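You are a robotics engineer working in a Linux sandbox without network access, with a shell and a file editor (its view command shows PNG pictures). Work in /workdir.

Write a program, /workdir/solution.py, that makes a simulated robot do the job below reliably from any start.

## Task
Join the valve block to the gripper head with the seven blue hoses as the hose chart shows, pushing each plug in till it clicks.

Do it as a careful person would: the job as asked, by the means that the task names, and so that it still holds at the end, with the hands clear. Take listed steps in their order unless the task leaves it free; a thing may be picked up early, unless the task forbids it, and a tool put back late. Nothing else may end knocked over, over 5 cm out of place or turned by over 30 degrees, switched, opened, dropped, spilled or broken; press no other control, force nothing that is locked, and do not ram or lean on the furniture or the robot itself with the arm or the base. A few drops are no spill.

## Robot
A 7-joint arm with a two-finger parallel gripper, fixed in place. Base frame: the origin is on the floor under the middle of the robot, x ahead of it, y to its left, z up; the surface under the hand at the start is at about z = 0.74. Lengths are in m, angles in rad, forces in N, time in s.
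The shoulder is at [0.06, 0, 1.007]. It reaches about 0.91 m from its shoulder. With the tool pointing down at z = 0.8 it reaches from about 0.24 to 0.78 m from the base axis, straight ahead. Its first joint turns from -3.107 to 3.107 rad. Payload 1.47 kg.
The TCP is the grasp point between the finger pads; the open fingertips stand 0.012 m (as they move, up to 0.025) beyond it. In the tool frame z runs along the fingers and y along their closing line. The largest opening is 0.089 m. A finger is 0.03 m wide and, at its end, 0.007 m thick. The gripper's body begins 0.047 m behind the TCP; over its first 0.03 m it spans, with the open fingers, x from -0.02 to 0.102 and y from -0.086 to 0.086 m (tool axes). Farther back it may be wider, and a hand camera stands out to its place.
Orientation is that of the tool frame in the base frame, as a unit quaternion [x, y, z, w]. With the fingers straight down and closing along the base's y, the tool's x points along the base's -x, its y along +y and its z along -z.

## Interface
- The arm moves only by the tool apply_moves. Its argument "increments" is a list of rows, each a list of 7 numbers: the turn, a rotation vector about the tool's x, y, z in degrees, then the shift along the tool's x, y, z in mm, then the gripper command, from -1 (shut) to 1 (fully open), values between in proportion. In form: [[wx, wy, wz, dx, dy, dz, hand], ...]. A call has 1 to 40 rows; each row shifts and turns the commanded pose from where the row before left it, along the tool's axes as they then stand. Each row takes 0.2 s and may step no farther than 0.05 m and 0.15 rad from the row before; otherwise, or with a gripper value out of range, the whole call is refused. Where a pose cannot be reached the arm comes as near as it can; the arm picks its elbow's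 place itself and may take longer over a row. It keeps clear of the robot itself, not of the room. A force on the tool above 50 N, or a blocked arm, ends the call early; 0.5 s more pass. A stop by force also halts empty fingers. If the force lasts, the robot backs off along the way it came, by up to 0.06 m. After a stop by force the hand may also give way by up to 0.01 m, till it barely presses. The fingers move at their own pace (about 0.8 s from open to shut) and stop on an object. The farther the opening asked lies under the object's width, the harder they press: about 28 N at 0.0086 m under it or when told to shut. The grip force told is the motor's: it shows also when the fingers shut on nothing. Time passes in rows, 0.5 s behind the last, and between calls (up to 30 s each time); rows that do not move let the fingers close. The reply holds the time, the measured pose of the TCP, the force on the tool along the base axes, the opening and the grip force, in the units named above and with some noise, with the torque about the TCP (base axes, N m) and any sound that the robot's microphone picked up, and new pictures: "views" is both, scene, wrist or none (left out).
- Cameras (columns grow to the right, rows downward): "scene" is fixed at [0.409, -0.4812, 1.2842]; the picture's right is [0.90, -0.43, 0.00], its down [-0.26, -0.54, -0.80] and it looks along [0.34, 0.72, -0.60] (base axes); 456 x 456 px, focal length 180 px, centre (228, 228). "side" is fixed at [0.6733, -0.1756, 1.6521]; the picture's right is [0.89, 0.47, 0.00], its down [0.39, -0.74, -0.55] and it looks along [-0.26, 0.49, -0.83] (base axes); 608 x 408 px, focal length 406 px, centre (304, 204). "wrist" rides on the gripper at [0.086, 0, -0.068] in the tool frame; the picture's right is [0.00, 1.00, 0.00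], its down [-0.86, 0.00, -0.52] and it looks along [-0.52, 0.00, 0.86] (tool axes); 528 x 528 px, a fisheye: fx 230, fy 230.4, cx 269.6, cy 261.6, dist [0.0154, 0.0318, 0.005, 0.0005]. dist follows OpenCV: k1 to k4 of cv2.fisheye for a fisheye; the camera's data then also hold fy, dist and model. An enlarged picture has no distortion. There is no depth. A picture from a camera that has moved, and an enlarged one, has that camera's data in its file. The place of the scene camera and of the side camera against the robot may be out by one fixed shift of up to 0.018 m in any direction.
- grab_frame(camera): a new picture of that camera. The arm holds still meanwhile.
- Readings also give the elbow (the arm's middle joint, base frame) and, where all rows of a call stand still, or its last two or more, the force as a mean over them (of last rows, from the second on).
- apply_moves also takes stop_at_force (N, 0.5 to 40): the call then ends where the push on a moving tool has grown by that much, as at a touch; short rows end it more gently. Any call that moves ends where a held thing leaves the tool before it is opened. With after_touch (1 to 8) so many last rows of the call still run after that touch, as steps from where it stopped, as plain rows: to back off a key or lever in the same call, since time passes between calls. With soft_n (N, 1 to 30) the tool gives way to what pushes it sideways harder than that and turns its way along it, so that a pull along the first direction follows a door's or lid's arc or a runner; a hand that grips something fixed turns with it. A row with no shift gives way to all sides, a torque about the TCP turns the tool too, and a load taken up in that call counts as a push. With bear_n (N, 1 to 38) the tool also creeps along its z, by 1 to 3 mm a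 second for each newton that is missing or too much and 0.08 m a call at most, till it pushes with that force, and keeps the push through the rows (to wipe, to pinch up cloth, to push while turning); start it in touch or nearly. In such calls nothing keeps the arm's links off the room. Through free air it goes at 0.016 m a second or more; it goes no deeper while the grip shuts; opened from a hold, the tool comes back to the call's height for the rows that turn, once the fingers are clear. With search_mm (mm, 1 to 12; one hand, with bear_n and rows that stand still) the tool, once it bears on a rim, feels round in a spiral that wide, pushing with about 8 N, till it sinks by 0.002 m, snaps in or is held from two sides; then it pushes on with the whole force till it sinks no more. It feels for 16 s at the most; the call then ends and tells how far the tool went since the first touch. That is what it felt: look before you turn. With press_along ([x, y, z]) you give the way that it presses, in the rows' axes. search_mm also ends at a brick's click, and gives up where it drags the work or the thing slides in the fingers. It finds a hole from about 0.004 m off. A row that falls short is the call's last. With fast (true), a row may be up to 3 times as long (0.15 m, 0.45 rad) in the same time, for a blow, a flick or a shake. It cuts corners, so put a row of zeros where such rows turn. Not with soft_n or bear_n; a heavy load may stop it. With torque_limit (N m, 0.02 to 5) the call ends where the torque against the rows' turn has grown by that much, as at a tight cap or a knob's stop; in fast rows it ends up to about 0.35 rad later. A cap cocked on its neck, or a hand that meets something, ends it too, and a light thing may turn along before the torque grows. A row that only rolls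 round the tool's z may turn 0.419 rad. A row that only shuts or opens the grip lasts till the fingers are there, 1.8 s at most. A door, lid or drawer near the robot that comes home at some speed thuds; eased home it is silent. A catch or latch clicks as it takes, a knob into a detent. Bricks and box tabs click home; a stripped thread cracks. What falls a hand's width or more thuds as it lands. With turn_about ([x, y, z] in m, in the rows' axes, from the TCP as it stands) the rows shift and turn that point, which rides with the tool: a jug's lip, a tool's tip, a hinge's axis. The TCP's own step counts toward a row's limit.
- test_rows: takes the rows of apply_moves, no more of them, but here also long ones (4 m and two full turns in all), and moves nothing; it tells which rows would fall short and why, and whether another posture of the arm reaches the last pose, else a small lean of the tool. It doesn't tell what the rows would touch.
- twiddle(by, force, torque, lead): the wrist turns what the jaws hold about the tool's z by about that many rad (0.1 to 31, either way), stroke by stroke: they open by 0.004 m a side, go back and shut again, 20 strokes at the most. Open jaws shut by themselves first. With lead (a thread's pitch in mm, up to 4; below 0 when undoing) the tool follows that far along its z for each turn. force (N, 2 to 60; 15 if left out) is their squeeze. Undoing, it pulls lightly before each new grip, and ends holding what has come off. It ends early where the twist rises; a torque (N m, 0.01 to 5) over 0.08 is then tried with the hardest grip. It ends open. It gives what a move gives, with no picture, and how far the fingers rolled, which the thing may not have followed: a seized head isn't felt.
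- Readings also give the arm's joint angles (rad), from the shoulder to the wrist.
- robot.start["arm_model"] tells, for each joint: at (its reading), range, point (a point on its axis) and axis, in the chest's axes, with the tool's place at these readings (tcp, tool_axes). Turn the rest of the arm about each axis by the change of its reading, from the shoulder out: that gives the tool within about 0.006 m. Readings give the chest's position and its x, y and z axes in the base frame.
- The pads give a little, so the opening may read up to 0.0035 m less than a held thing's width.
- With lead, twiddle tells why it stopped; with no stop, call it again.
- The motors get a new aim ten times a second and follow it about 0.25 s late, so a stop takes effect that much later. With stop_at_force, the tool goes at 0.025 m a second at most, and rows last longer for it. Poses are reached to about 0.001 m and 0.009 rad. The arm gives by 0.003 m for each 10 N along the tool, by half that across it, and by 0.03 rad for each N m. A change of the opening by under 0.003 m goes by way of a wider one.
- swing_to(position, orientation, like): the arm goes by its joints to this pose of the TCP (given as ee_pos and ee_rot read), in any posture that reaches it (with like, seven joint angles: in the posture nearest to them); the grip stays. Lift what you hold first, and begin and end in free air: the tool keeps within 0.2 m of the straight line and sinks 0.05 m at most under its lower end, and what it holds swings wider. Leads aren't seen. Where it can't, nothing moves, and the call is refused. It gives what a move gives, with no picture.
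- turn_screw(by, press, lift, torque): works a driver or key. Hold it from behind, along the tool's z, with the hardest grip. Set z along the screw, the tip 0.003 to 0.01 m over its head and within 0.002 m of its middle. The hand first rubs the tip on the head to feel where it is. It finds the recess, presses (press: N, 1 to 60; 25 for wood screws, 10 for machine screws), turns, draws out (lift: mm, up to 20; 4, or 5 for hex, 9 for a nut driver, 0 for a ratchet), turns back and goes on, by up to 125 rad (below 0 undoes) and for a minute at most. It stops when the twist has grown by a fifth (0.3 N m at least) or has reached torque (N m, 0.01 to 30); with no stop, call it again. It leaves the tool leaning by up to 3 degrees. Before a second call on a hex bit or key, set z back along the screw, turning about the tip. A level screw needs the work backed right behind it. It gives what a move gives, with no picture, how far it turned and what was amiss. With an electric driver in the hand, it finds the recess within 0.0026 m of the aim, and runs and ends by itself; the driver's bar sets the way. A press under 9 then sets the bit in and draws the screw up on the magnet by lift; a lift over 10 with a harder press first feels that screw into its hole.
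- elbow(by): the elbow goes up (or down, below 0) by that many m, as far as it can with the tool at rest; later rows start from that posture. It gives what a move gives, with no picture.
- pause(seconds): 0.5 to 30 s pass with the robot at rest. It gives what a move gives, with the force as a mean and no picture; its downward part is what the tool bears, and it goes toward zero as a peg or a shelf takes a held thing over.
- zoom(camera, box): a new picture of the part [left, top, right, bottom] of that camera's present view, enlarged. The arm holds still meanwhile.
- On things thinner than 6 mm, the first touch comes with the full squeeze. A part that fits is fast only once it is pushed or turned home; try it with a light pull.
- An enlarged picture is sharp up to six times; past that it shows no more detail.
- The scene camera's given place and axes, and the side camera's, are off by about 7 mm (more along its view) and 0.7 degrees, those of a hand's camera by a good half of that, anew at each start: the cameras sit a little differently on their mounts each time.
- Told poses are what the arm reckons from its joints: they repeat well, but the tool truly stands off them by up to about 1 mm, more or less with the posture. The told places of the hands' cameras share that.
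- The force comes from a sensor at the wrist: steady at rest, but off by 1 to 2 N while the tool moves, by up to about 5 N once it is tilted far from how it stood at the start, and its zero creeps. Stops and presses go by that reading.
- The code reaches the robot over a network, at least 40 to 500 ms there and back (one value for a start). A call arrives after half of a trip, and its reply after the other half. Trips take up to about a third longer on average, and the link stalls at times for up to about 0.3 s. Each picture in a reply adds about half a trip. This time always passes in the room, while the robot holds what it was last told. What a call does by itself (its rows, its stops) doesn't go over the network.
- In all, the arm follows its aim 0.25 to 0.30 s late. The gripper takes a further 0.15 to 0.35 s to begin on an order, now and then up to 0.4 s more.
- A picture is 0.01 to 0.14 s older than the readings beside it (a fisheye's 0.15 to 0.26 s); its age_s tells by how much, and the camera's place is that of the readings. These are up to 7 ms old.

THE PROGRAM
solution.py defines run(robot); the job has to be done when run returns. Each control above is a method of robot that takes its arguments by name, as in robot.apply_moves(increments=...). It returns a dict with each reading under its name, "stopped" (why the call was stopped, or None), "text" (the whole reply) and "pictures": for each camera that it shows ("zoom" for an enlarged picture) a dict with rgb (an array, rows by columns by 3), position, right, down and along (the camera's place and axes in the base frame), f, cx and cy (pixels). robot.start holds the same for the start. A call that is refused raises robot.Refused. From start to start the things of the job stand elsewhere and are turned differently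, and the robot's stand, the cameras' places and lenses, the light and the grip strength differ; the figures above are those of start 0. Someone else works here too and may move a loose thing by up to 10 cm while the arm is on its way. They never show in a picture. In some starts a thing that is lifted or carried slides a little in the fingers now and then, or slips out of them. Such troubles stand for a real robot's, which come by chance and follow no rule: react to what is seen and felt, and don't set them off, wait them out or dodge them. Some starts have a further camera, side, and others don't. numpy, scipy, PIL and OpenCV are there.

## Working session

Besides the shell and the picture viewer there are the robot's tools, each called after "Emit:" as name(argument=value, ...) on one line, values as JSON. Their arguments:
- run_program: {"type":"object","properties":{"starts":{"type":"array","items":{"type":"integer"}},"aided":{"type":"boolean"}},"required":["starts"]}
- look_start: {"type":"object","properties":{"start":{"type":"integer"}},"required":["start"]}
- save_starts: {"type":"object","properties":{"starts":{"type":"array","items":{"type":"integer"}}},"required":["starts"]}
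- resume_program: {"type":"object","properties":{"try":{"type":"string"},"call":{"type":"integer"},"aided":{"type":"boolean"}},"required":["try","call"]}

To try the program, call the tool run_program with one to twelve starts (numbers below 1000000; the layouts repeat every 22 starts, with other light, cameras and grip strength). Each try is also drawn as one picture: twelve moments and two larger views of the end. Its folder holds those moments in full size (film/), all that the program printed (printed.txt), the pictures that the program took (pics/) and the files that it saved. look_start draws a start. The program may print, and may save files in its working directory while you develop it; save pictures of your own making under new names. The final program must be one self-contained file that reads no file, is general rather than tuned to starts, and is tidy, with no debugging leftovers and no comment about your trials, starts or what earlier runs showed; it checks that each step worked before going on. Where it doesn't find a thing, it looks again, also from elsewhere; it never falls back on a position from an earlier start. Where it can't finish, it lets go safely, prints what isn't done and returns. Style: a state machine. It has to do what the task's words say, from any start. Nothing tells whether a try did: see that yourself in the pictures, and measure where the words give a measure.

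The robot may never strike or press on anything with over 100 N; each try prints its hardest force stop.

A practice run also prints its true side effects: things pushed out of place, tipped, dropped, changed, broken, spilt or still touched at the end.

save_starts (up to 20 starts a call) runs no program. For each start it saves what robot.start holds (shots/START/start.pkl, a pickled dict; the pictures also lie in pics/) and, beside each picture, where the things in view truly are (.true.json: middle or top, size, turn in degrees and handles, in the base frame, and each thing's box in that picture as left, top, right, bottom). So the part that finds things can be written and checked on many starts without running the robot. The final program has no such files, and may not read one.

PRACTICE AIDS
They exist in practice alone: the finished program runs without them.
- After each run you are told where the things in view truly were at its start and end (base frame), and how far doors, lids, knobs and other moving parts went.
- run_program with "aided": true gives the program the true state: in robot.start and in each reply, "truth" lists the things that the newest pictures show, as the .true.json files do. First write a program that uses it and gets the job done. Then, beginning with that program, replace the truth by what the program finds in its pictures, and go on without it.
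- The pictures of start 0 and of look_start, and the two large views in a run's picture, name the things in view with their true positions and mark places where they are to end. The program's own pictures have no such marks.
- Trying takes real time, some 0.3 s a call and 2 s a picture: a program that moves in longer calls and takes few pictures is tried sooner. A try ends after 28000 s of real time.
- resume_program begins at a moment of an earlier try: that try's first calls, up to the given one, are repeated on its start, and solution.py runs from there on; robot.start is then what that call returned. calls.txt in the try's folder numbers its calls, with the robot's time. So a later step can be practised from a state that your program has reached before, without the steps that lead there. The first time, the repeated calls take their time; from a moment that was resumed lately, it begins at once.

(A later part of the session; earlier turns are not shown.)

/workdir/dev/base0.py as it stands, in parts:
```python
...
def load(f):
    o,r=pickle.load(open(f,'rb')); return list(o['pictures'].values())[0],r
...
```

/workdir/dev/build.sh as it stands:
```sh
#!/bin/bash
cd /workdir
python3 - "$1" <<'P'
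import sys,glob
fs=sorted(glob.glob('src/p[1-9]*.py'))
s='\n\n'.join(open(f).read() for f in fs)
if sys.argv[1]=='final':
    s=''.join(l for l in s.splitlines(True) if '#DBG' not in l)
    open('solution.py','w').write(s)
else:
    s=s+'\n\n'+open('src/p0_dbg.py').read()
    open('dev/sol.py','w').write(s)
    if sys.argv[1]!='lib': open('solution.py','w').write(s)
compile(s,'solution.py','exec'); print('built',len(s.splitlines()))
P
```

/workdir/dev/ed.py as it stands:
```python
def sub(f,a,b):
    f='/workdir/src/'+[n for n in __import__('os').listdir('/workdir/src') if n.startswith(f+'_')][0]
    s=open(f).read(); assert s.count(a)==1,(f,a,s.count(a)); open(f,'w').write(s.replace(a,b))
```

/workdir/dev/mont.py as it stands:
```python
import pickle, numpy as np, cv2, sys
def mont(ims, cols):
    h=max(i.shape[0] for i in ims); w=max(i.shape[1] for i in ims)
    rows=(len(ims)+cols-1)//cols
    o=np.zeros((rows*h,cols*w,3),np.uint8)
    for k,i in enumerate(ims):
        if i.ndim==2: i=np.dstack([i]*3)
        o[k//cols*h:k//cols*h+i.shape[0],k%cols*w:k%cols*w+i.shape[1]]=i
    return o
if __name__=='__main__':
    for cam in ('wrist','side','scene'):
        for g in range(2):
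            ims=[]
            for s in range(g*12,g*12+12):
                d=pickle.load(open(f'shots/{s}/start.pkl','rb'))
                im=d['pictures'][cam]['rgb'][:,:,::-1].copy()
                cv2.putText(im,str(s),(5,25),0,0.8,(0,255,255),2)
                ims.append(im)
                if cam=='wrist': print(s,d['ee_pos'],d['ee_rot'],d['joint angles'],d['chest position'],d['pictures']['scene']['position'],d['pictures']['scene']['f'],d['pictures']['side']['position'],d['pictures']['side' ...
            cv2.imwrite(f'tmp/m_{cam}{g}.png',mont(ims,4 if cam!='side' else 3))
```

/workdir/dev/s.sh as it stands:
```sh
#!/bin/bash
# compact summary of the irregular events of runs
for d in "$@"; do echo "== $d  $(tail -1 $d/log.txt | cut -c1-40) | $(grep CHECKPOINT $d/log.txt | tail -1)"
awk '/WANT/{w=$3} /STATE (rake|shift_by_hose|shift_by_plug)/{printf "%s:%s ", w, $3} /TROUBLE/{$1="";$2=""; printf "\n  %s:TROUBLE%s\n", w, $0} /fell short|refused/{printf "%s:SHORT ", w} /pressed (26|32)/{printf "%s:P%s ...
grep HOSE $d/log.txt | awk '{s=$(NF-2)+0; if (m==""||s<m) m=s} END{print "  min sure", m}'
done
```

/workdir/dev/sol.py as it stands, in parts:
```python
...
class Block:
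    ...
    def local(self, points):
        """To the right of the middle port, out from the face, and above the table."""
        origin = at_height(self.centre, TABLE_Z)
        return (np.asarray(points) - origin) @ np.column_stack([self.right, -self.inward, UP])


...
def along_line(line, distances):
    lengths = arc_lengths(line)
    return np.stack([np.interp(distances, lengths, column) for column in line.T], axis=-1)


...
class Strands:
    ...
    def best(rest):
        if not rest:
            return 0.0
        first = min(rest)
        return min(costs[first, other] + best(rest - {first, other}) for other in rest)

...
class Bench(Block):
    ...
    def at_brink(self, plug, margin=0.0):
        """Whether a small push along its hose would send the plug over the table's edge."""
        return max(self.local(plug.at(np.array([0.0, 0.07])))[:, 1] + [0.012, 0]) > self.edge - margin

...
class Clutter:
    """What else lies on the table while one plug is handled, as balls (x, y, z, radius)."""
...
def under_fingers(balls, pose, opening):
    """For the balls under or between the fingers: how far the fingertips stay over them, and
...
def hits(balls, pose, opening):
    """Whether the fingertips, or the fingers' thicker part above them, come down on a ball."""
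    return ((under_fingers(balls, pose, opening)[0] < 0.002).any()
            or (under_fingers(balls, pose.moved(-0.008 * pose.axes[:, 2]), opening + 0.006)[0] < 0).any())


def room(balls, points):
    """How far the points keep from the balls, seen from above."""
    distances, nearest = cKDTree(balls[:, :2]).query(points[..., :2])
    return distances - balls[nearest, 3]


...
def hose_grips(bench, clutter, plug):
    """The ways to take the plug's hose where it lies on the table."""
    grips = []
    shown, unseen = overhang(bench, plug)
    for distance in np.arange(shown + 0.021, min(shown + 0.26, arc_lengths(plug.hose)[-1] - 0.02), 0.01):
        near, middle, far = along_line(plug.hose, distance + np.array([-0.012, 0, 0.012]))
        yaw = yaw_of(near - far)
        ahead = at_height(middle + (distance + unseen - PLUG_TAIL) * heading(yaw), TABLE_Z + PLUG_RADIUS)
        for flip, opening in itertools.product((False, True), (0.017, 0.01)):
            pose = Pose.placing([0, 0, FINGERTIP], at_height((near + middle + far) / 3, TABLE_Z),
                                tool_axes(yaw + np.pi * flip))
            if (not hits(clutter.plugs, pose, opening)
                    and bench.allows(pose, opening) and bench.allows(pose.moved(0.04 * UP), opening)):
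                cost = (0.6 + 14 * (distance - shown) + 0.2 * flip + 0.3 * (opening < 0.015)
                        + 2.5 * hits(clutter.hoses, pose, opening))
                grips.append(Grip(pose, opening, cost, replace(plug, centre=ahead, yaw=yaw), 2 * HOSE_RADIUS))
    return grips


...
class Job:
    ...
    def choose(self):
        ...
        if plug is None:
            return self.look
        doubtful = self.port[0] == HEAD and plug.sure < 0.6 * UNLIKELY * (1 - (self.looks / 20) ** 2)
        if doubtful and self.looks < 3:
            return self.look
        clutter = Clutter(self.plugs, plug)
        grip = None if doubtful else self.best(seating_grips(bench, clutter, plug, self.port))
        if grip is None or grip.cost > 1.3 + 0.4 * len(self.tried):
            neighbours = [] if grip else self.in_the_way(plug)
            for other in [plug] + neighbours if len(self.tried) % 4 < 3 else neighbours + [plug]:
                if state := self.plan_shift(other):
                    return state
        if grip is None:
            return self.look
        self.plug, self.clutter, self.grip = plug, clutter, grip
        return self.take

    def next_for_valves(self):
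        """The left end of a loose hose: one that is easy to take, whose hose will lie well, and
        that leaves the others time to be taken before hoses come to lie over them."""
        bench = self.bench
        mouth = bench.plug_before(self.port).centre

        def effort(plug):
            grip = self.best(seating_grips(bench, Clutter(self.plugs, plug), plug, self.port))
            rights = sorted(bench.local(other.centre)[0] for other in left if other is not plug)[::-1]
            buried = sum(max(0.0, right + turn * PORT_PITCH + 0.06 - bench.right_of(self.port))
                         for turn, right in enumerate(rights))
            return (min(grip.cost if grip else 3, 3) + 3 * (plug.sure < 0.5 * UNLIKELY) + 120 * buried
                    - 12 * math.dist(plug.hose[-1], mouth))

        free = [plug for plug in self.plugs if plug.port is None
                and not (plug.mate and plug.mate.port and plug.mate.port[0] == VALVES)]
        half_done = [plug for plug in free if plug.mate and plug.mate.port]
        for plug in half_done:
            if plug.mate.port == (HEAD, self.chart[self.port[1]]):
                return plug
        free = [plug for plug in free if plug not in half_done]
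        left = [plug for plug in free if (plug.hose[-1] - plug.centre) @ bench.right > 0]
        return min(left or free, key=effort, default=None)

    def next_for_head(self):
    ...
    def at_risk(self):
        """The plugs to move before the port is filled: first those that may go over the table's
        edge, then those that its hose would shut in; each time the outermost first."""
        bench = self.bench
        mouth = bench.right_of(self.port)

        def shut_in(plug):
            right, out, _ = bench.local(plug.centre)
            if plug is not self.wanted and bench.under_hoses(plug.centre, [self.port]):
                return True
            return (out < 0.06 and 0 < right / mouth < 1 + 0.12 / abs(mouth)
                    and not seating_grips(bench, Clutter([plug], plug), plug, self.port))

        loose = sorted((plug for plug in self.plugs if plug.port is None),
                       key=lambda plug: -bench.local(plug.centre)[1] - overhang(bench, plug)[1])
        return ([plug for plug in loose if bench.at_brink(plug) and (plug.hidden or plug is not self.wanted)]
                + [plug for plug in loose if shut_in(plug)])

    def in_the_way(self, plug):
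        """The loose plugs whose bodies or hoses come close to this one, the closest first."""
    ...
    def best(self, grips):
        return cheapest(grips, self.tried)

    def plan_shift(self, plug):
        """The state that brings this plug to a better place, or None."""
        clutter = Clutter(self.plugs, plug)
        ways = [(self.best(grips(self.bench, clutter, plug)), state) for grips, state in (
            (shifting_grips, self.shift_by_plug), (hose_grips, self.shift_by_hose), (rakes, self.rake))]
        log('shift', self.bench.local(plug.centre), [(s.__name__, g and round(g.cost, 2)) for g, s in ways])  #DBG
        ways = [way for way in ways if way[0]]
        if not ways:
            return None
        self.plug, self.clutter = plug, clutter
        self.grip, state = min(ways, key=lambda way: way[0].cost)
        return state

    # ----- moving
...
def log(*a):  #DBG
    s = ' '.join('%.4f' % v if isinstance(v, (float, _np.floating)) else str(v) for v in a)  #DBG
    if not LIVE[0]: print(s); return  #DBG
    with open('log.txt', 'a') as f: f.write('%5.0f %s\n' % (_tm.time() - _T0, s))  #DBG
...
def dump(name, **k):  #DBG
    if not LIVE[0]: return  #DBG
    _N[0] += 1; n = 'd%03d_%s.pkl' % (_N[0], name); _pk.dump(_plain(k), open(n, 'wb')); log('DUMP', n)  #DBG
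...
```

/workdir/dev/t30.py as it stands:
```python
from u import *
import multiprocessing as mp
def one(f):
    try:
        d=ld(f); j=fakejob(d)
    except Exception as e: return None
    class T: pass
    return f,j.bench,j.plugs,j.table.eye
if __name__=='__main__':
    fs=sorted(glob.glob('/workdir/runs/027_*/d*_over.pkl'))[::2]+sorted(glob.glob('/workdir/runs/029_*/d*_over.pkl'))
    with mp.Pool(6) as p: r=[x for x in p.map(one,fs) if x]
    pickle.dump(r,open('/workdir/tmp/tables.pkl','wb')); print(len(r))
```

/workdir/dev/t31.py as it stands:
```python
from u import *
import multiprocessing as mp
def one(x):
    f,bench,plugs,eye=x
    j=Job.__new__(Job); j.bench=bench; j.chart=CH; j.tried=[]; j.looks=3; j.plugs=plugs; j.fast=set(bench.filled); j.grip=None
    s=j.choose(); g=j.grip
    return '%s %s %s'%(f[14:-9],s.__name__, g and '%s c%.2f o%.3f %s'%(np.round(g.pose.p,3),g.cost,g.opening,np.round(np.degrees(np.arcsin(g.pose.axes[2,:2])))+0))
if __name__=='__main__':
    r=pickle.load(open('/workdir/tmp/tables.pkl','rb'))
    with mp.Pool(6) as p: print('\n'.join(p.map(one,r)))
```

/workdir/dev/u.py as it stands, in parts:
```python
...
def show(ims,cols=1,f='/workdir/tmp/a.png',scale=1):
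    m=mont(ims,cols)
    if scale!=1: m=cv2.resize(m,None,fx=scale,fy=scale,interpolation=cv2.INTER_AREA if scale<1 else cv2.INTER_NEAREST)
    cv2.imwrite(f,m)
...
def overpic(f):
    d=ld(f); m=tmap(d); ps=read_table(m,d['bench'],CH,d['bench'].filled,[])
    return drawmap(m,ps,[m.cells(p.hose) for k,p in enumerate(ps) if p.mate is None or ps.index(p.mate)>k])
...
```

View /workdir/runs/030_start2021/film.png

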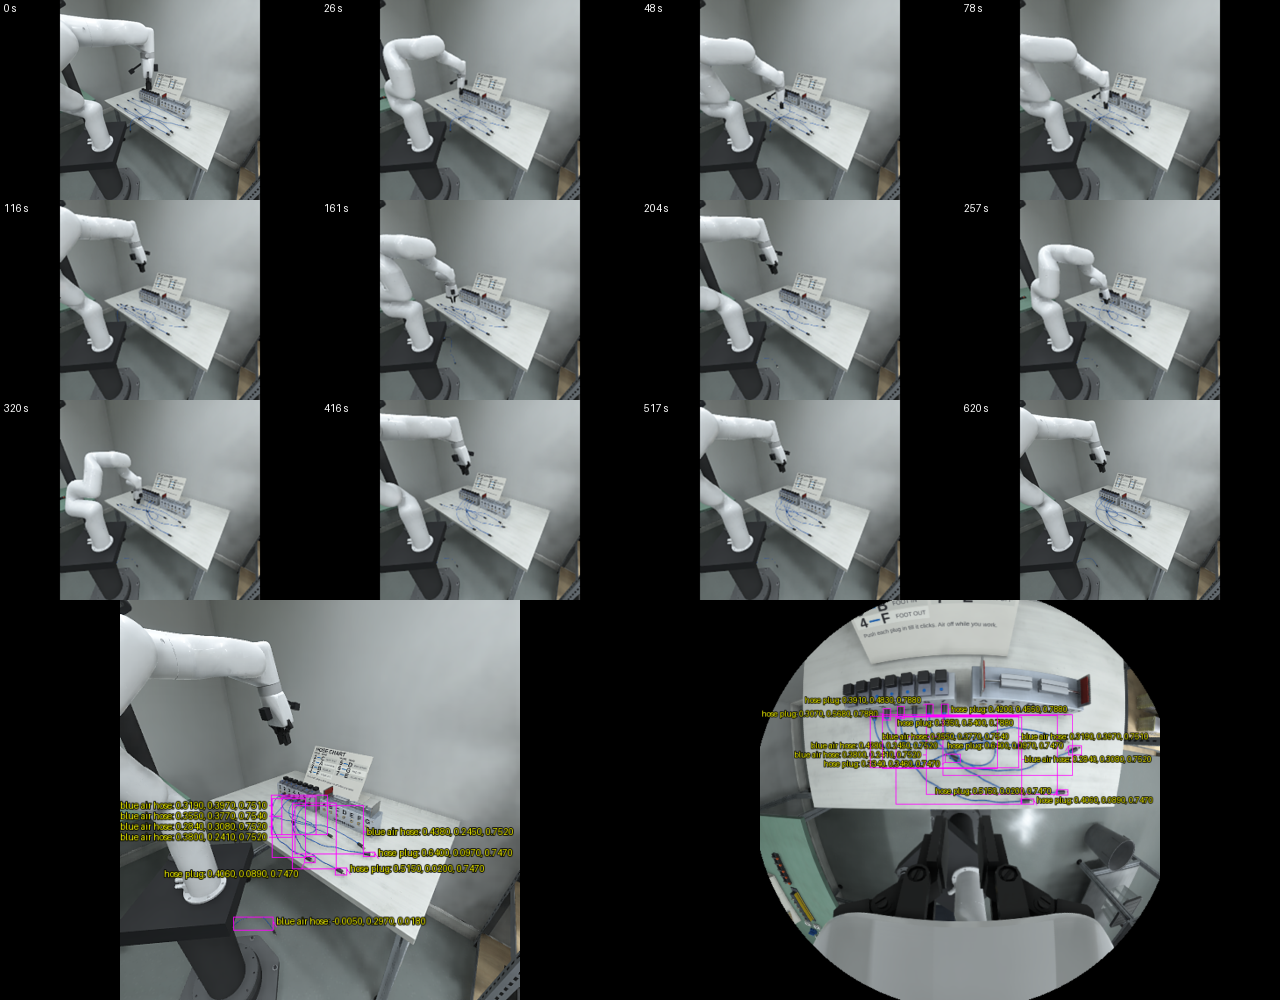

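```bash
cd /workdir && grep -v "HOSE\|CHECKP" runs/030_start2021/log.txt | sed 's/\[[- 0-9.]*\]  *\(stopped\|snap\|$\)/\1/' | cut -c1-130 | sed -n '/ 315 STATE lay_down/,+16p'; ls runs/030_start2021/*over* | head -6; cd dev; python3 - <<'E' >/dev/null
from u import *
fs=sorted(glob.glob('/workdir/runs/030_start2021/*over.pkl'))
show([overpic(fs[k])[:,200:1900] for k in (2,3,4)],1,scale=0.5)
E
```

```text
  315 STATE lay_down
  315 lay down [-0.4308  0.08    0.007 ] 66.6000 0.3420
  316 lead 0.0000 8 1.1128
  360    . 152.8000 [0.1307 0.5878 1.0977] F [-0.1  0.  -0.2] w 0.0027 
  370    . 157.6000 [0.218  0.3528 0.7828] F [0.1 0.3 0.2] w 0.0027 
  375    . 158.9000 [0.2191 0.3535 0.7767] F [-0.2 -0.1  1.5] w 0.0027 stopped in row 1: the force on the tool changed by as much 
  379    . 160.2000 [0.2191 0.3535 0.7766] F [ 0.07 -0.08  0.48] w 0.0107 
  379 STATE look
  383    . 161.4000 [0.2191 0.3532 0.8701] F [0.4 0.1 0.3] w 0.0107 [ 1.4 -0.1 -0.2  2.5 -0.   0.8 -0.8] thud  
  389    . 164.0000 [0.276  0.2432 1.1624] F [-0.1  0.2  0. ] w 0.0107 [ 1.  -0.7 -0.1  2.1 -0.1  1.4  0.2] thud  
  391    . 164.9000 [0.276  0.2434 1.162 ] F [0.1  0.15 0.03] w 0.0107 
  391 DUMP d009_state.pkl
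  409 DUMP d010_over.pkl
  409 plugs 0 12 [(0.99, 0.78), (0.98, 0.74)]
  410 STATE choose
  410 WANT 7 [-0.1492  0.2136  0.007 ] 25.3688
  410 STATE take
runs/030_start2021/d002_over.pkl
runs/030_start2021/d004_over.pkl
runs/030_start2021/d006_over.pkl
runs/030_start2021/d008_over.pkl
runs/030_start2021/d010_over.pkl
runs/030_start2021/d011_hover.pkl
```

View /workdir/tmp/a.png

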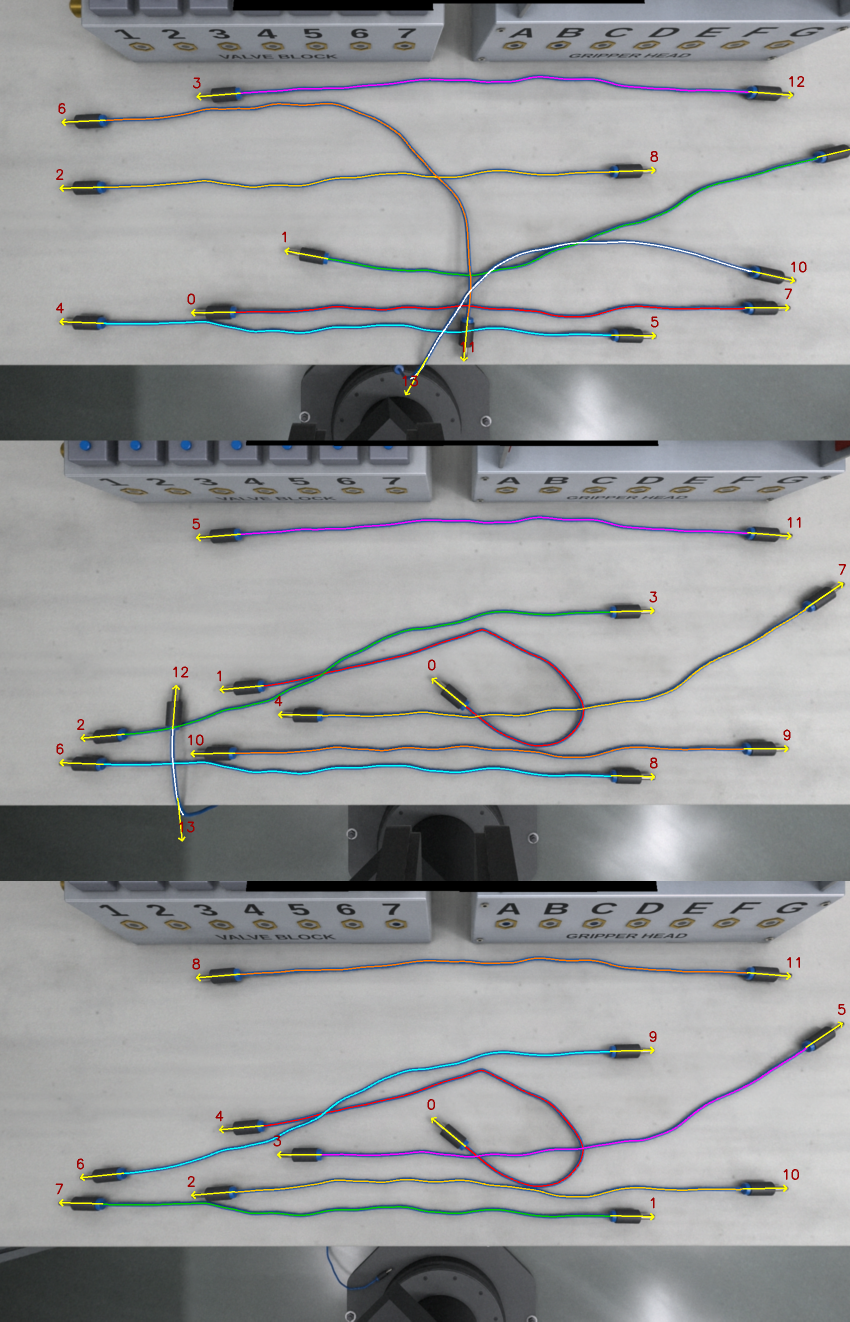

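```bash
cd /workdir; for f in runs/01[4-9]*/log.txt runs/02*/log.txt runs/03*/log.txt; do a=$(grep -c "WANT.* 0\.3[0-9]* *0\.00[0-3]\|shift \[.* 0\.[23][0-9]*  *0\.00[0-3]" $f); [ $a != 0 ] && echo $f $a $(grep "lay down" $f | awk '$NF>0.1{print $NF}'); done; ls shots | tr '\n' ' '; sed -n '/^def hanging_ends/,$p' src/p5_hoses.py
```

```text
runs/014_start41/log.txt 4 0.1705
runs/016_start17/log.txt 1 0.2918
runs/017_start16/log.txt 1 0.1219 0.3429 0.1324
runs/018_start63/log.txt 2 0.1682
runs/019_start85/log.txt 6 0.1709 0.3423
runs/020_start107/log.txt 4 0.1719
runs/030_start2021/log.txt 7 0.2633 0.3420
0 1 10 11 12 13 14 15 16 17 18 19 2 20 21 22 23 24 25 26 27 28 29 3 30 31 32 33 34 35 36 37 38 39 4 5 6 7 8 9 def hanging_ends(table, plugs):
    """A stand-in for each plug that hangs out of sight below the table's edge."""
    ends = []
    for plug in plugs:
        if plug.mate is None and table.beyond_edge(plug.hose[-1]) and not table.beyond_edge(plug.hose[0]):
            hose = plug.hose[np.nonzero(~table.beyond_edge(plug.hose))[0][-1]::-1]
            way = unit(hose[0] - along_line(hose, 0.02))
            plug.mate = Plug(hose[0] - PLUG_TAIL * way, yaw_of(way), hose=hose, mate=plug,
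                             margins=plug.margins, hidden=True)
            ends.append(plug.mate)
    return ends


def raised_over_plugs(table, line, plugs):
    """The hose, lifted where it shows on top of a lying plug."""
    bodies = [plug.at(np.linspace(-0.013, 0.004, 6)) for plug in plugs if plug.port is None]
    if not bodies:
        return line
    across = (cKDTree(table.cells(np.vstack(bodies))).query(table.cells(line))[0]
              < 0.003 / table.grid.step) & (sample(table.blue, table.cells(line)) > 0.5)
    if not across.any():
        return line
    lengths = arc_lengths(line)
    away = abs(lengths[:, None] - lengths[across]).min(axis=1)
    z = TABLE_Z + HOSE_RADIUS + 2 * PLUG_RADIUS * np.exp(-(away / 0.05) ** 2)
    return along_sight(table.eye, line, np.maximum(z, line[:, 2]))
```

Emit:
save_starts(starts=[19,41,63,85,107,129,151,173,195,217,239,261,283,305,327,349,371,393,1009,2021])

```text
shots/19: start.pkl, pics/000_scene.true.json, pics/000_wrist.true.json, pics/000_side.true.json
shots/41: start.pkl, pics/000_scene.true.json, pics/000_wrist.true.json, pics/000_side.true.json
shots/63: start.pkl, pics/000_scene.true.json, pics/000_wrist.true.json, pics/000_side.true.json
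shots/85: start.pkl, pics/000_scene.true.json, pics/000_wrist.true.json, pics/000_side.true.json
shots/107: start.pkl, pics/000_scene.true.json, pics/000_wrist.true.json, pics/000_side.true.json
shots/129: start.pkl, pics/000_scene.true.json, pics/000_wrist.true.json, pics/000_side.true.json
shots/151: start.pkl, pics/000_scene.true.json, pics/000_wrist.true.json, pics/000_side.true.json
shots/173: start.pkl, pics/000_scene.true.json, pics/000_wrist.true.json, pics/000_side.true.json
shots/195: start.pkl, pics/000_scene.true.json, pics/000_wrist.true.json, pics/000_side.true.json
shots/217: start.pkl, pics/000_scene.true.json, pics/000_wrist.true.json, pics/000_side.true.json
shots/239: start.pkl, pics/000_scene.true.json, pics/000_wrist.true.json, pics/000_side.true.json
shots/261: start.pkl, pics/000_scene.true.json, pics/000_wrist.true.json, pics/000_side.true.json
shots/283: start.pkl, pics/000_scene.true.json, pics/000_wrist.true.json, pics/000_side.true.json
shots/305: start.pkl, pics/000_scene.true.json, pics/000_wrist.true.json, pics/000_side.true.json
shots/327: start.pkl, pics/000_scene.true.json, pics/000_wrist.true.json, pics/000_side.true.json
shots/349: start.pkl, pics/000_scene.true.json, pics/000_wrist.true.json, pics/000_side.true.json
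shots/371: start.pkl, pics/000_scene.true.json, pics/000_wrist.true.json, pics/000_side.true.json
shots/393: start.pkl, pics/000_scene.true.json, pics/000_wrist.true.json, pics/000_side.true.json
shots/1009: start.pkl, pics/000_scene.true.json, pics/000_wrist.true.json, pics/000_side.true.json
shots/2021: start.pkl, pics/000_scene.true.json, pics/000_wrist.true.json, pics/000_side.true.json
```

```bash
cd /workdir && cat > dev/hang.py <<'E'
import json,glob,sys
for s in sorted(int(d.split('/')[-1]) for d in glob.glob('/workdir/shots/*')):
    P=set()
    for f in glob.glob('/workdir/shots/%d/pics/*.true.json'%s):
        d=json.load(open(f)); d=d if isinstance(d,list) else d.get('things',d)
        for t in d:
            if 'plug' in str(t.get('name',t.get('thing',t))): P.add(tuple(round(v,3) for v in t['middle']))
    low=[p for p in P if p[2]<0.744]
    if low or s%22==19: print(s,s%22,len(P),low)
E
python3 dev/hang.py; cd dev; python3 - <<'E' >/dev/null
from u import *
ims=[]
for r in ('014_start41','018_start63','019_start85','020_start107'):
    f=sorted(glob.glob('/workdir/runs/%s/*over.pkl'%r))[0]
    try: ims.append(overpic(f)[:,200:2000])
    except Exception as e: print(e,file=sys.stderr)
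show(ims,2,scale=0.33)
E
```

```text
Traceback (most recent call last):
  File "/workdir/dev/hang.py", line 7, in <module>
    if 'plug' in str(t.get('name',t.get('thing',t))): P.add(tuple(round(v,3) for v in t['middle']))
                                                                                      ~^^^^^^^^^^
KeyError: 'middle'
```

View /workdir/tmp/a.png

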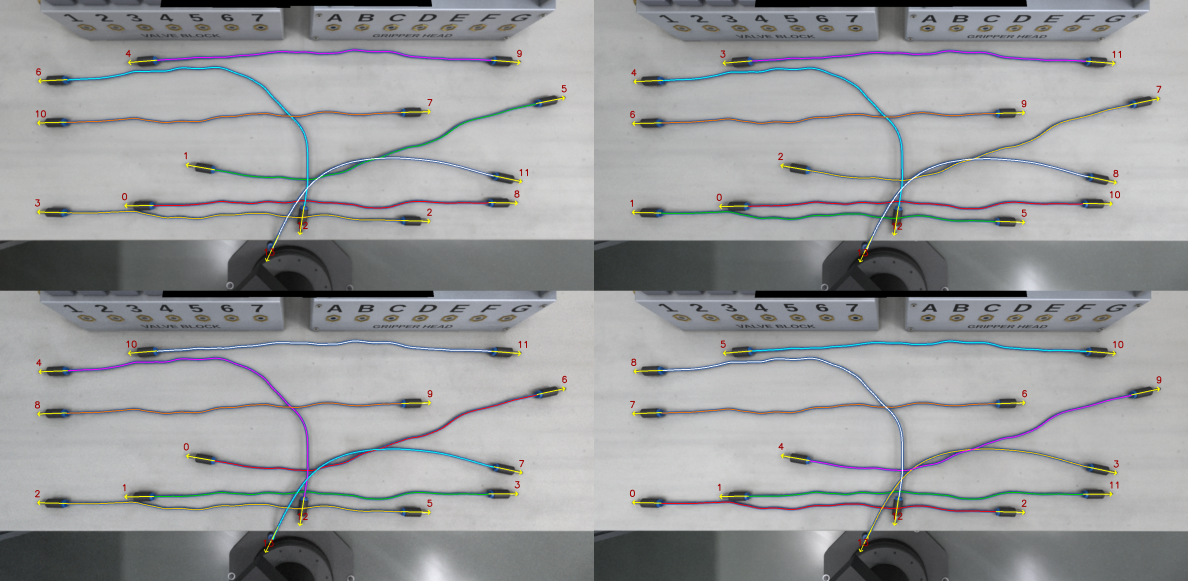

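```bash
cd /workdir && for r in 019_start85 020_start107; do grep -m1 -A12 " shift \[" runs/$r/log.txt | grep "shift \[\|set down\|offset" | cut -c1-150; done; dev/s.sh runs/030_* 2>&1 | cut -c1-260 | grep -v "min sure"; dev/s.sh runs/027_start{1000,99?} runs/020_start* 2>&1 | grep -c "hose"; grep -B7 TROUBLE runs/030_start2018/log.txt | grep "shift \[\|STATE\|set down\|lay down\|stopped" | cut -c1-150
```

```text
   71 shift [-0.0383  0.3172  0.002 ] [('shift_by_plug', None), ('shift_by_hose', np.float64(4.23)), ('rake', None)]
   79 hose offset 0.0000 0.4964
   86 set down at 0.0075 [-0.7  0.2  2.2]
   81 shift [-0.0373  0.3165  0.002 ] [('shift_by_plug', None), ('shift_by_hose', np.float64(4.23)), ('rake', None)]
   88 hose offset 0.0012 0.4928
   96 set down at 0.0073 [-0.4 -0.6  2.6]
== runs/030_start2005   1848 STATE finish |  1837 CHECKPOINT t 803.4000
6:rake 5:plug 4:hose A:rake A:plug C:plug D:plug E:hose 
== runs/030_start2011   1539 STATE finish |  1519 CHECKPOINT t 728.4000
A:rake A:plug E:plug 
== runs/030_start2012   1788 STATE finish |  1775 CHECKPOINT t 828.5000
4:plug A:rake A:hose B:plug C:plug D:hose 
== runs/030_start2013   1946 STATE finish |  1935 CHECKPOINT t 856.3000
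7:rake 5:plug 4:plug 3:rake 3:plug A:rake A:hose C:plug 
== runs/030_start2014   2311 STATE finish |  2301 CHECKPOINT t 1043.9000
6:rake 6:rake 5:plug 2:plug A:rake A:plug A:plug A:plug A:plug B:plug B:plug B:plug B:plug B:plug 
== runs/030_start2015   1908 STATE finish |  1896 CHECKPOINT t 996.4000
6:plug 3:rake A:hose A:plug C:plug F:plug 
== runs/030_start2016   1685 STATE finish |  1667 CHECKPOINT t 734.5000
5:rake A:plug C:plug 
== runs/030_start2017   1808 STATE finish |  1792 CHECKPOINT t 847.1000
3:rake 2:plug A:rake E:plug 
== runs/030_start2018   2273 STATE finish |  2263 CHECKPOINT t 1020.1000
6:rake 4:hose 2:hose 2:hose 2:rake 
  2:TROUBLE  the fingers met something
2:rake 
  2:TROUBLE  the fingers met something
2:rake 
  2:TROUBLE  the fingers met something
2:rake 
  2:TROUBLE  the fingers met something
2:hose 
  2:TROUBLE  the fingers met something
2:rake 
  2:TROUBLE  the fingers met something
2:hose 2:hose 
  2:TROUBLE  the arm was stopped on its way
2:plug B:rake 
== runs/030_start2019   1913 STATE finish |  1902 CHECKPOINT t 900.1000
6:rake 4:plug 3:plug A:plug A:plug D:plug F:plug 
== runs/030_start2020   1800 STATE finish |  1785 CHECKPOINT t 838.2000
A:rake A:plug A:plug B:plug C:plug 
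== runs/030_start2021   1995 STATE look |  1983 CHECKPOINT t 619.1000
[0+13] 7:hose 
  7:TROUBLE  the fingers met something
[0+13] 7:hose 
  7:TROUBLE  the fingers met something
[0+13] 7:hose [0+13] 7:hose [0+12] [1+11] 6:plug [1+11] [2+10] 5:rake [2+10] [3+9] [4+8] 3:plug [4+8] [5+7] [6+6] [6+6] [6+5] [6+6] [6+6] [6+6] [6+5] [6+6] [6+6] [6+6] [6+5] [6+6] [6+6] [6+6] [6+5] [6+6] [6+6] [6+6] [6+5] [6+6] [6+6] [6+6] [6+5] [6+6] 
14
  925    . 411.0000 [0.3387 0.4617 0.7729] F [0.  0.2 2.8] w 0.0000 [ 1.1  0.4 -0.1  2.3 -0.4  0.1 -0.9]   stopped in row 1: the force on the tool cha
  925 set down at 0.0052 [0.  0.2 2.8]
  968    . 431.4000 [0.3395 0.4537 0.7705] F [0.5 0.8 2.7] w 0.0000 [ 0.6  0.5  0.4  2.2 -2.3  0.3  0.7]   stopped in row 1: the force on the tool cha
  968 set down at 0.0036 [0.5 0.8 2.7]
 1012    . 451.8000 [0.3431 0.4569 0.7731] F [-0.1  0.4  1.6] w 0.0000 [ 0.6  0.4  0.3  2.2 -0.9  0.2  2.5]   stopped in row 1: the force on the tool 
 1012 set down at 0.0054 [-0.1  0.4  1.6]
 1055    . 472.3000 [0.3313 0.4443 0.77  ] F [1.4 1.7 2.1] w 0.0000 [-1.2 -0.8  2.1  2.5 -0.6 -0.6 -0.4]   stopped in row 1: the force on the tool cha
 1055 set down at 0.0031 [1.4 1.7 2.1]
 1081 STATE shift_by_hose
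 1094    . 490.4000 [0.3265 0.4178 0.7729] F [-0.3  0.5  2. ] w 0.0168 [ 1.   0.4  0.1  2.1 -0.   0.6 -0.4]   stopped in row 1: the force on the tool 
 1094 set down at 0.0078 [-0.3  0.5  2. ]
 1138    . 510.4000 [0.3407 0.4539 0.7697] F [0.3 1.  2.7] w 0.0000 [-1.4 -0.6  2.4  2.5 -0.2 -0.5  2.2]   stopped in row 1: the force on the tool cha
 1138 set down at 0.0028 [0.3 1.  2.7]
 1275 set down at 0.0040 [-0.4  0.6  2.6]
 1282 STATE lay_down
 1282 lay down [-0.2882  0.14    0.007 ] 89.6057 0.0722
 1304    . 566.9000 [0.2985 0.4118 0.8253] F [2.8 3.  0.1] w 0.0032 [ 0.8  0.2  0.2  2.2 -0.1  0.7 -0.7]   stopped in row 11: the force on the tool ch
 1304 TROUBLE the arm was stopped on its way 
```

```bash
cd /workdir && for r in 019_start85 020_start107; do echo $r; grep "shift \[\|set down\|lay down\|STATE take" runs/$r/log.txt | head -12 | sed "s/np.float64//g;s/shift_by_//g" | cut -c1-120; done;  grep "shift \[\|lay down\|over.pkl" runs/030_start2018/log.txt | sed "s/np.float64//g;s/shift_by_//g" | cut -c1-110 | sed -n '9,46p' | grep -v DUMP; cd dev; python3 - <<'E' >/dev/null
from u import *
fs=sorted(glob.glob('/workdir/runs/030_start2018/*over.pkl'))
show([overpic(fs[k])[:700,300:1500] for k in (7,8,9,16)],2,scale=0.45)
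E
```

```text
019_start85
   71 shift [-0.0383  0.3172  0.002 ] [('plug', None), ('hose', (4.23)), ('rake', None)]
   86 set down at 0.0075 [-0.7  0.2  2.2]
  111 shift [-0.0371  0.3171  0.002 ] [('plug', None), ('hose', (3.69)), ('rake', None)]
  123 set down at 0.0039 [-0.9 -0.1  1.5]
  129 lay down [-0.2371  0.16    0.007 ] 87.0313 0.1709
  221 shift [-0.1511  0.2576  0.0016] [('plug', None), ('hose', None), ('rake', None)]
  221 shift [-0.0368  0.2518  0.002 ] [('plug', None), ('hose', (3.39)), ('rake', None)]
  231 set down at 0.0038 [-0.7  0.2  1.3]
  236 lay down [-0.3368  0.2     0.007 ] 89.9098 0.3423
  338 shift [0.1021 0.2556 0.007 ] [('plug', (0.58)), ('hose', (1.87)), ('rake', None)]
  355 lay down [0.1421 0.16   0.007 ] -89.6537 0.0109
  392 STATE take
020_start107
   81 shift [-0.0373  0.3165  0.002 ] [('plug', None), ('hose', (4.23)), ('rake', None)]
   96 set down at 0.0073 [-0.4 -0.6  2.6]
  116 shift [-0.0365  0.3164  0.002 ] [('plug', None), ('hose', (3.69)), ('rake', None)]
  127 set down at 0.0036 [-0.1 -1.1  2.4]
  133 lay down [-0.2365  0.16    0.007 ] 86.9261 0.1719
  217 shift [0.0831 0.2652 0.007 ] [('plug', (0.86)), ('hose', (1.59)), ('rake', None)]
  236 lay down [0.1631 0.17   0.007 ] -111.7058 0.0105
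  279 STATE take
  344 STATE take
  415 shift [-0.2305  0.0343  0.007 ] [('plug', None), ('hose', None), ('rake', (1.78))]
  433 set down at -0.0041 [-0.2  0.4  0. ]
  464 STATE take
  460 shift [-0.2012  0.0755  0.007 ] [('plug', (1.08)), ('hose', (0.89)), ('rake', None)]
  478 lay down [-0.1812  0.19    0.007 ] 117.2899 0.0419
  734 shift [-0.2662  0.062   0.007 ] [('plug', None), ('hose', (2.17)), ('rake', None)]
  760 lay down [-0.2862  0.14    0.007 ] 101.8415 0.1130
  840 shift [-0.3095  0.0448  0.007 ] [('plug', (1.29)), ('hose', (0.89)), ('rake', (1.7))]
  856 lay down [-0.3295  0.08    0.007 ] 80.2434 0.0425
  905 shift [-0.2353  0.0278  0.007 ] [('plug', None), ('hose', (4.09)), ('rake', (1.97))]
  952 shift [-0.2362  0.0201  0.007 ] [('plug', None), ('hose', (4.09)), ('rake', (2.78))]
  994 shift [-0.2365  0.0204  0.007 ] [('plug', None), ('hose', (4.09)), ('rake', (3.51))]
 1040 shift [-0.2361  0.0202  0.007 ] [('plug', None), ('hose', (4.09)), ('rake', (3.8))]
 1081 shift [-0.2363  0.0193  0.007 ] [('plug', None), ('hose', (4.09)), ('rake', (4.23))]
 1120 shift [-0.236   0.0193  0.007 ] [('plug', None), ('hose', (4.37)), ('rake', (4.23))]
 1164 shift [-0.2371  0.0193  0.007 ] [('plug', None), ('hose', (4.37)), ('rake', (4.96))]
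 1183 lay down [-0.2771  0.14    0.007 ] 93.4803 0.1127
 1263 shift [-0.2082  0.042   0.007 ] [('plug', (9.15)), ('hose', (3.81)), ('rake', None)]
 1282 lay down [-0.2882  0.14    0.007 ] 89.6057 0.0722
 1344 shift [-0.262   0.0869  0.007 ] [('plug', (1.83)), ('hose', (3.39)), ('rake', None)]
 1364 lay down [-0.282  0.15   0.007] 92.0463 0.0115Traceback (most recent call last):
  File "<stdin>", line 3, in <module>
  File "/workdir/dev/u.py", line 47, in overpic
    d=ld(f); m=tmap(d); ps=read_table(m,d['bench'],CH,d['bench'].filled,[])
               ~~~~^^^
  File "/workdir/dev/u.py", line 36, in tmap
    b=d['bench']; return TableMap(d['views'],Grid.around(b.spot(0,0.16,TABLE_Z+0.003),b.right,-b.inward,1.1,0.44,0.0005))
      ~^^^^^^^^^
KeyError: 'bench'
```

View /workdir/tmp/a.png

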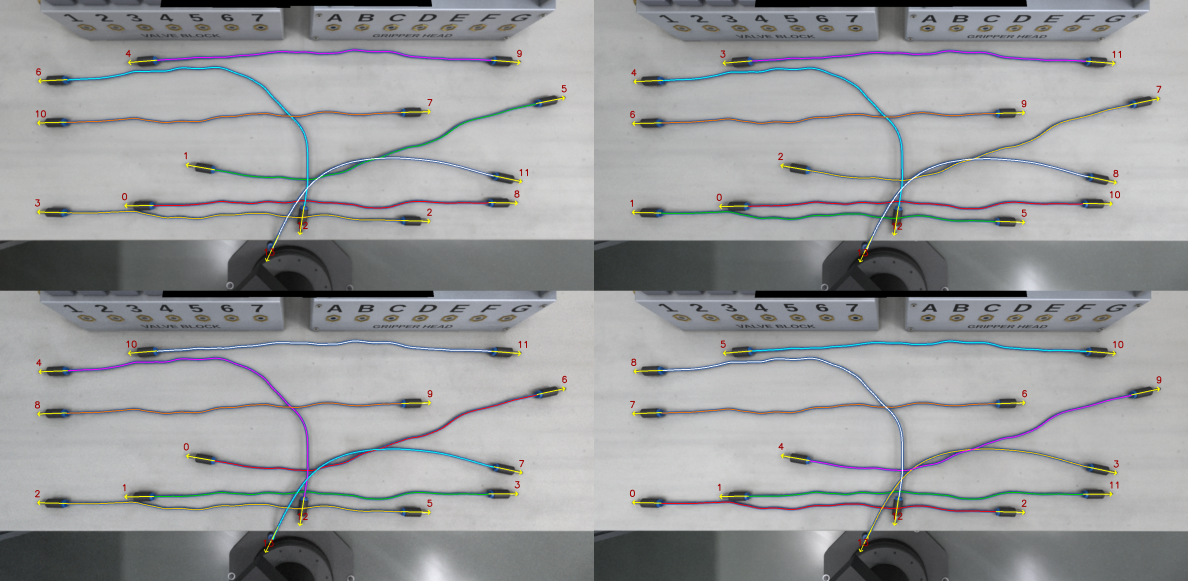

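```bash
cd /workdir/dev; python3 - <<'E' >/dev/null
from u import *
fs=sorted(glob.glob('/workdir/runs/030_start2018/*_over.pkl'))
show([overpic(fs[k])[:700,300:1500] for k in (0,7,8,9,15,17)],2,scale=0.42)
E
```

```text
(no output)
```

View /workdir/tmp/a.png

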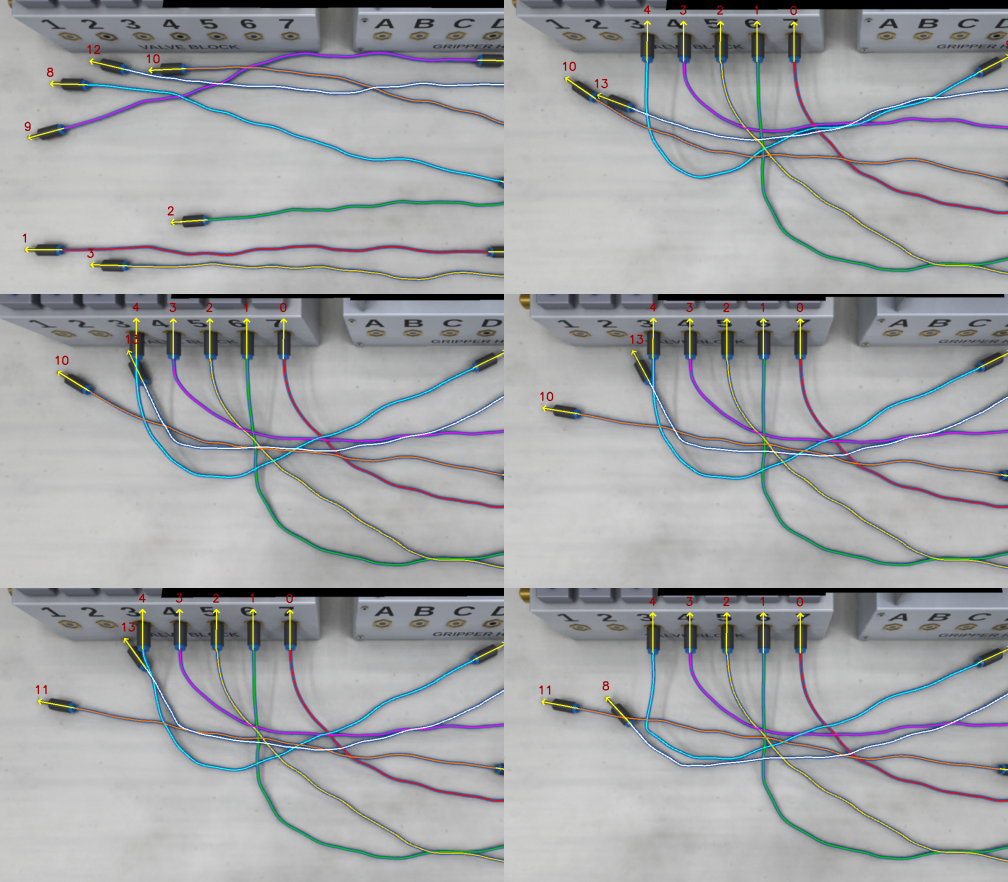

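```bash
cd /workdir/dev && cat > t32.py <<'E'
from t30 import *
if __name__=='__main__':
    fs=sorted(glob.glob('/workdir/runs/030_start2018/d*_over.pkl'))[:19]+sorted(glob.glob('/workdir/runs/030_start2021/d*_over.pkl'))[:4]+sorted(glob.glob('/workdir/runs/030_start2014/d*_over.pkl'))
    with mp.Pool(2) as p: r=[x for x in p.map(one,fs) if x]
    r=pickle.load(open('/workdir/tmp/tables.pkl','rb'))+r
    pickle.dump(r,open('/workdir/tmp/tables.pkl','wb'))
E
export OMP_NUM_THREADS=1 OPENBLAS_NUM_THREADS=1; python3 t32.py >/dev/null; sed -i "s/print('\\\\n'.join(p.map(one,r)))/print('\\\\n'.join(p.map(one,r)),file=sys.stderr)/" t31.py; python3 t31.py 2> ../tmp/ch_old.txt >/dev/null
python3 - <<'E'
from ed import sub
sub('p9','''            neighbours = [] if grip else self.in_the_way(plug)
            for other in [plug] + neighbours if len(self.tried) % 4 < 3 else neighbours + [plug]:
''','''            stuck = grip is None and len(self.tried) % 4 == 3
            for other in self.in_the_way(plug) * stuck + [plug]:
''')
sub('p9','''        that leaves the others time to be taken before hoses come to lie over them."""
''','''        that leaves the others time to be taken before hoses come to lie over them.  A hose that
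        hangs over the table's edge comes first, since it cannot fall once it is plugged in."""
''')
sub('p9','''        return min(left or free, key=effort, default=None)
''','''        hanging = [plug for plug in free if plug.mate and plug.mate.hidden]
        return min(hanging or left or free, key=effort, default=None)
''')
sub('p9','''        edge, then those that its hose would shut in; each time the outermost first."""''',
'''        edge, then those that hang there from a port, then those that its hose would shut in;
        each time the outermost first."""''')
sub('p9','''        return ([plug for plug in loose if bench.at_brink(plug) and (plug.hidden or plug is not self.wanted)]
''','''        return ([plug for plug in loose if bench.at_brink(plug) and not plug.hidden and plug is not self.wanted]
                + [plug for plug in loose if plug.hidden and plug.mate.port]
''')
sub('p9','''        """The state that brings this plug to a better place, or None."""
        clutter = Clutter(self.plugs, plug)
        ways = [(self.best(grips(self.bench, clutter, plug)), state) for grips, state in (
            (shifting_grips, self.shift_by_plug), (hose_grips, self.shift_by_hose), (rakes, self.rake))]
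        log('shift', self.bench.local(plug.centre), [(s.__name__, g and round(g.cost, 2)) for g, s in ways])  #DBG
        ways = [way for way in ways if way[0]]
        if not ways:
            return None
        self.plug, self.clutter = plug, clutter
        self.grip, state = min(ways, key=lambda way: way[0].cost)
        return state
''','''        """The state that brings this plug to a better place or, if that is hard, one that is in
        its way; or None."""
        least, chosen = np.inf, None
        for moved in [plug] + self.in_the_way(plug):
            clutter = Clutter(self.plugs, moved)
            extra = 0.0 if moved is plug else 1 + 0.4 * len(self.tried)
            for grips, state in ((shifting_grips, self.shift_by_plug), (hose_grips, self.shift_by_hose),
                                 (rakes, self.rake)):
                grip = self.best(grips(self.bench, clutter, moved))
                grip and log('shift', self.bench.local(moved.centre), state.__name__, grip.cost, extra)  #DBG
                if grip and grip.cost + extra < least:
                    least, chosen = grip.cost + extra, state
                    self.plug, self.clutter, self.grip = moved, clutter, grip
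            if least < 2.5:
                break
        return chosen
''')
sub('p6','''        for flip, opening in itertools.product((False, True), (0.017, 0.01)):
''','''        crossed = room(clutter.hoses, along_line(plug.hose, np.arange(shown, distance, 0.002))).min() < 0.001
        for flip, opening in itertools.product((False, True), (0.017, 0.01)):
''')
sub('p6','''                        + 2.5 * hits(clutter.hoses, pose, opening))''','''                        + 2.5 * hits(clutter.hoses, pose, opening) + crossed)''')
E
cd ..; dev/build.sh lib; cd dev; python3 t31.py 2> ../tmp/ch_new.txt >/dev/null;  diff ../tmp/ch_old.txt ../tmp/ch_new.txt | grep '^[<>]'; wc -l ../tmp/ch_new.txt
```

```text
built 2138
< 030_start2018/d026 shift_by_hose [0.348 0.397 0.765] c2.17 o0.010 [0. 0.]
> 030_start2018/d026 shift_by_hose [0.348 0.397 0.765] c3.17 o0.010 [0. 0.]
< 030_start2018/d044 shift_by_hose [0.312 0.412 0.765] c3.81 o0.017 [0. 0.]
> 030_start2018/d044 shift_by_hose [0.312 0.412 0.765] c4.81 o0.017 [0. 0.]
< 030_start2021/d002 shift_by_hose [0.306 0.252 0.765] c4.23 o0.017 [0. 0.]
< 030_start2021/d004 shift_by_hose [0.308 0.25  0.765] c4.23 o0.017 [0. 0.]
< 030_start2021/d006 shift_by_hose [0.311 0.246 0.765] c4.23 o0.017 [0. 0.]
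< 030_start2021/d008 shift_by_hose [0.068 0.422 0.765] c3.39 o0.017 [0. 0.]
> 030_start2021/d002 shift_by_plug [0.251 0.209 0.766] c0.70 o0.018 [0. 0.]
> 030_start2021/d004 shift_by_plug [0.254 0.202 0.766] c0.70 o0.018 [0. 0.]
> 030_start2021/d006 shift_by_plug [0.254 0.201 0.766] c0.70 o0.018 [0. 0.]
> 030_start2021/d008 shift_by_plug [0.127 0.478 0.766] c0.30 o0.026 [0. 0.]
< 030_start2014/d006 rake [0.394 0.455 0.764] c3.09 o0.000 [ 0. 40.]
> 030_start2014/d006 shift_by_plug [0.15  0.712 0.769] c0.54 o0.026 [0. 7.]
218 ../tmp/ch_new.txt
```

```bash
cd /workdir/dev && python3 - <<'E'
from t31 import *
r=pickle.load(open('/workdir/tmp/tables.pkl','rb'))
x=[x for x in r if '2018/d026' in x[0]][0]
print(one(x))
old=sol.hits
sol.hits=lambda b,p,o:(under_fingers(b,p,o)[0]<0.002).any()
print(one(x))
sol.hits=old
show([overpic(x[0])[80:420,350:900]],1,scale=1.5)
E
```

```text
WANT 2 [-0.2662  0.062   0.007 ] 14.4252
shift [-0.2662  0.062   0.007 ] shift_by_hose 3.1740 0.0000
shift [-0.3068  0.0462  0.007 ] shift_by_plug 2.7907 1.0000
shift [-0.3068  0.0462  0.007 ] shift_by_hose 3.7340 1.0000
030_start2018/d026 shift_by_hose [0.348 0.397 0.765] c3.17 o0.010 [0. 0.]
WANT 2 [-0.2662  0.062   0.007 ] 14.4252
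shift [-0.2662  0.062   0.007 ] shift_by_hose 3.1740 0.0000
shift [-0.3068  0.0462  0.007 ] shift_by_plug 2.7907 1.0000
shift [-0.3068  0.0462  0.007 ] shift_by_hose 3.7340 1.0000
030_start2018/d026 shift_by_hose [0.348 0.397 0.765] c3.17 o0.010 [0. 0.]
plugs 5 9 [(1.0, 0.72), (1.0, 0.65)]
```

View /workdir/tmp/a.png

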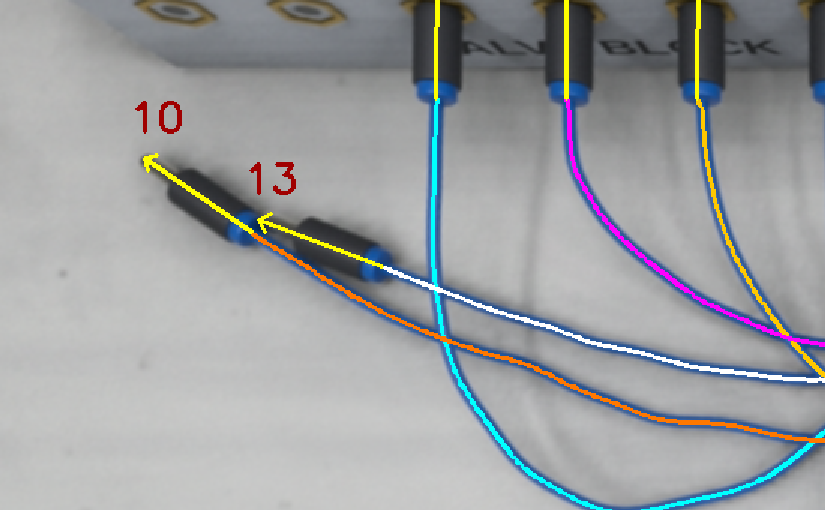

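```bash
cd /workdir; dev/build.sh dev
```

```text
built 2138
```

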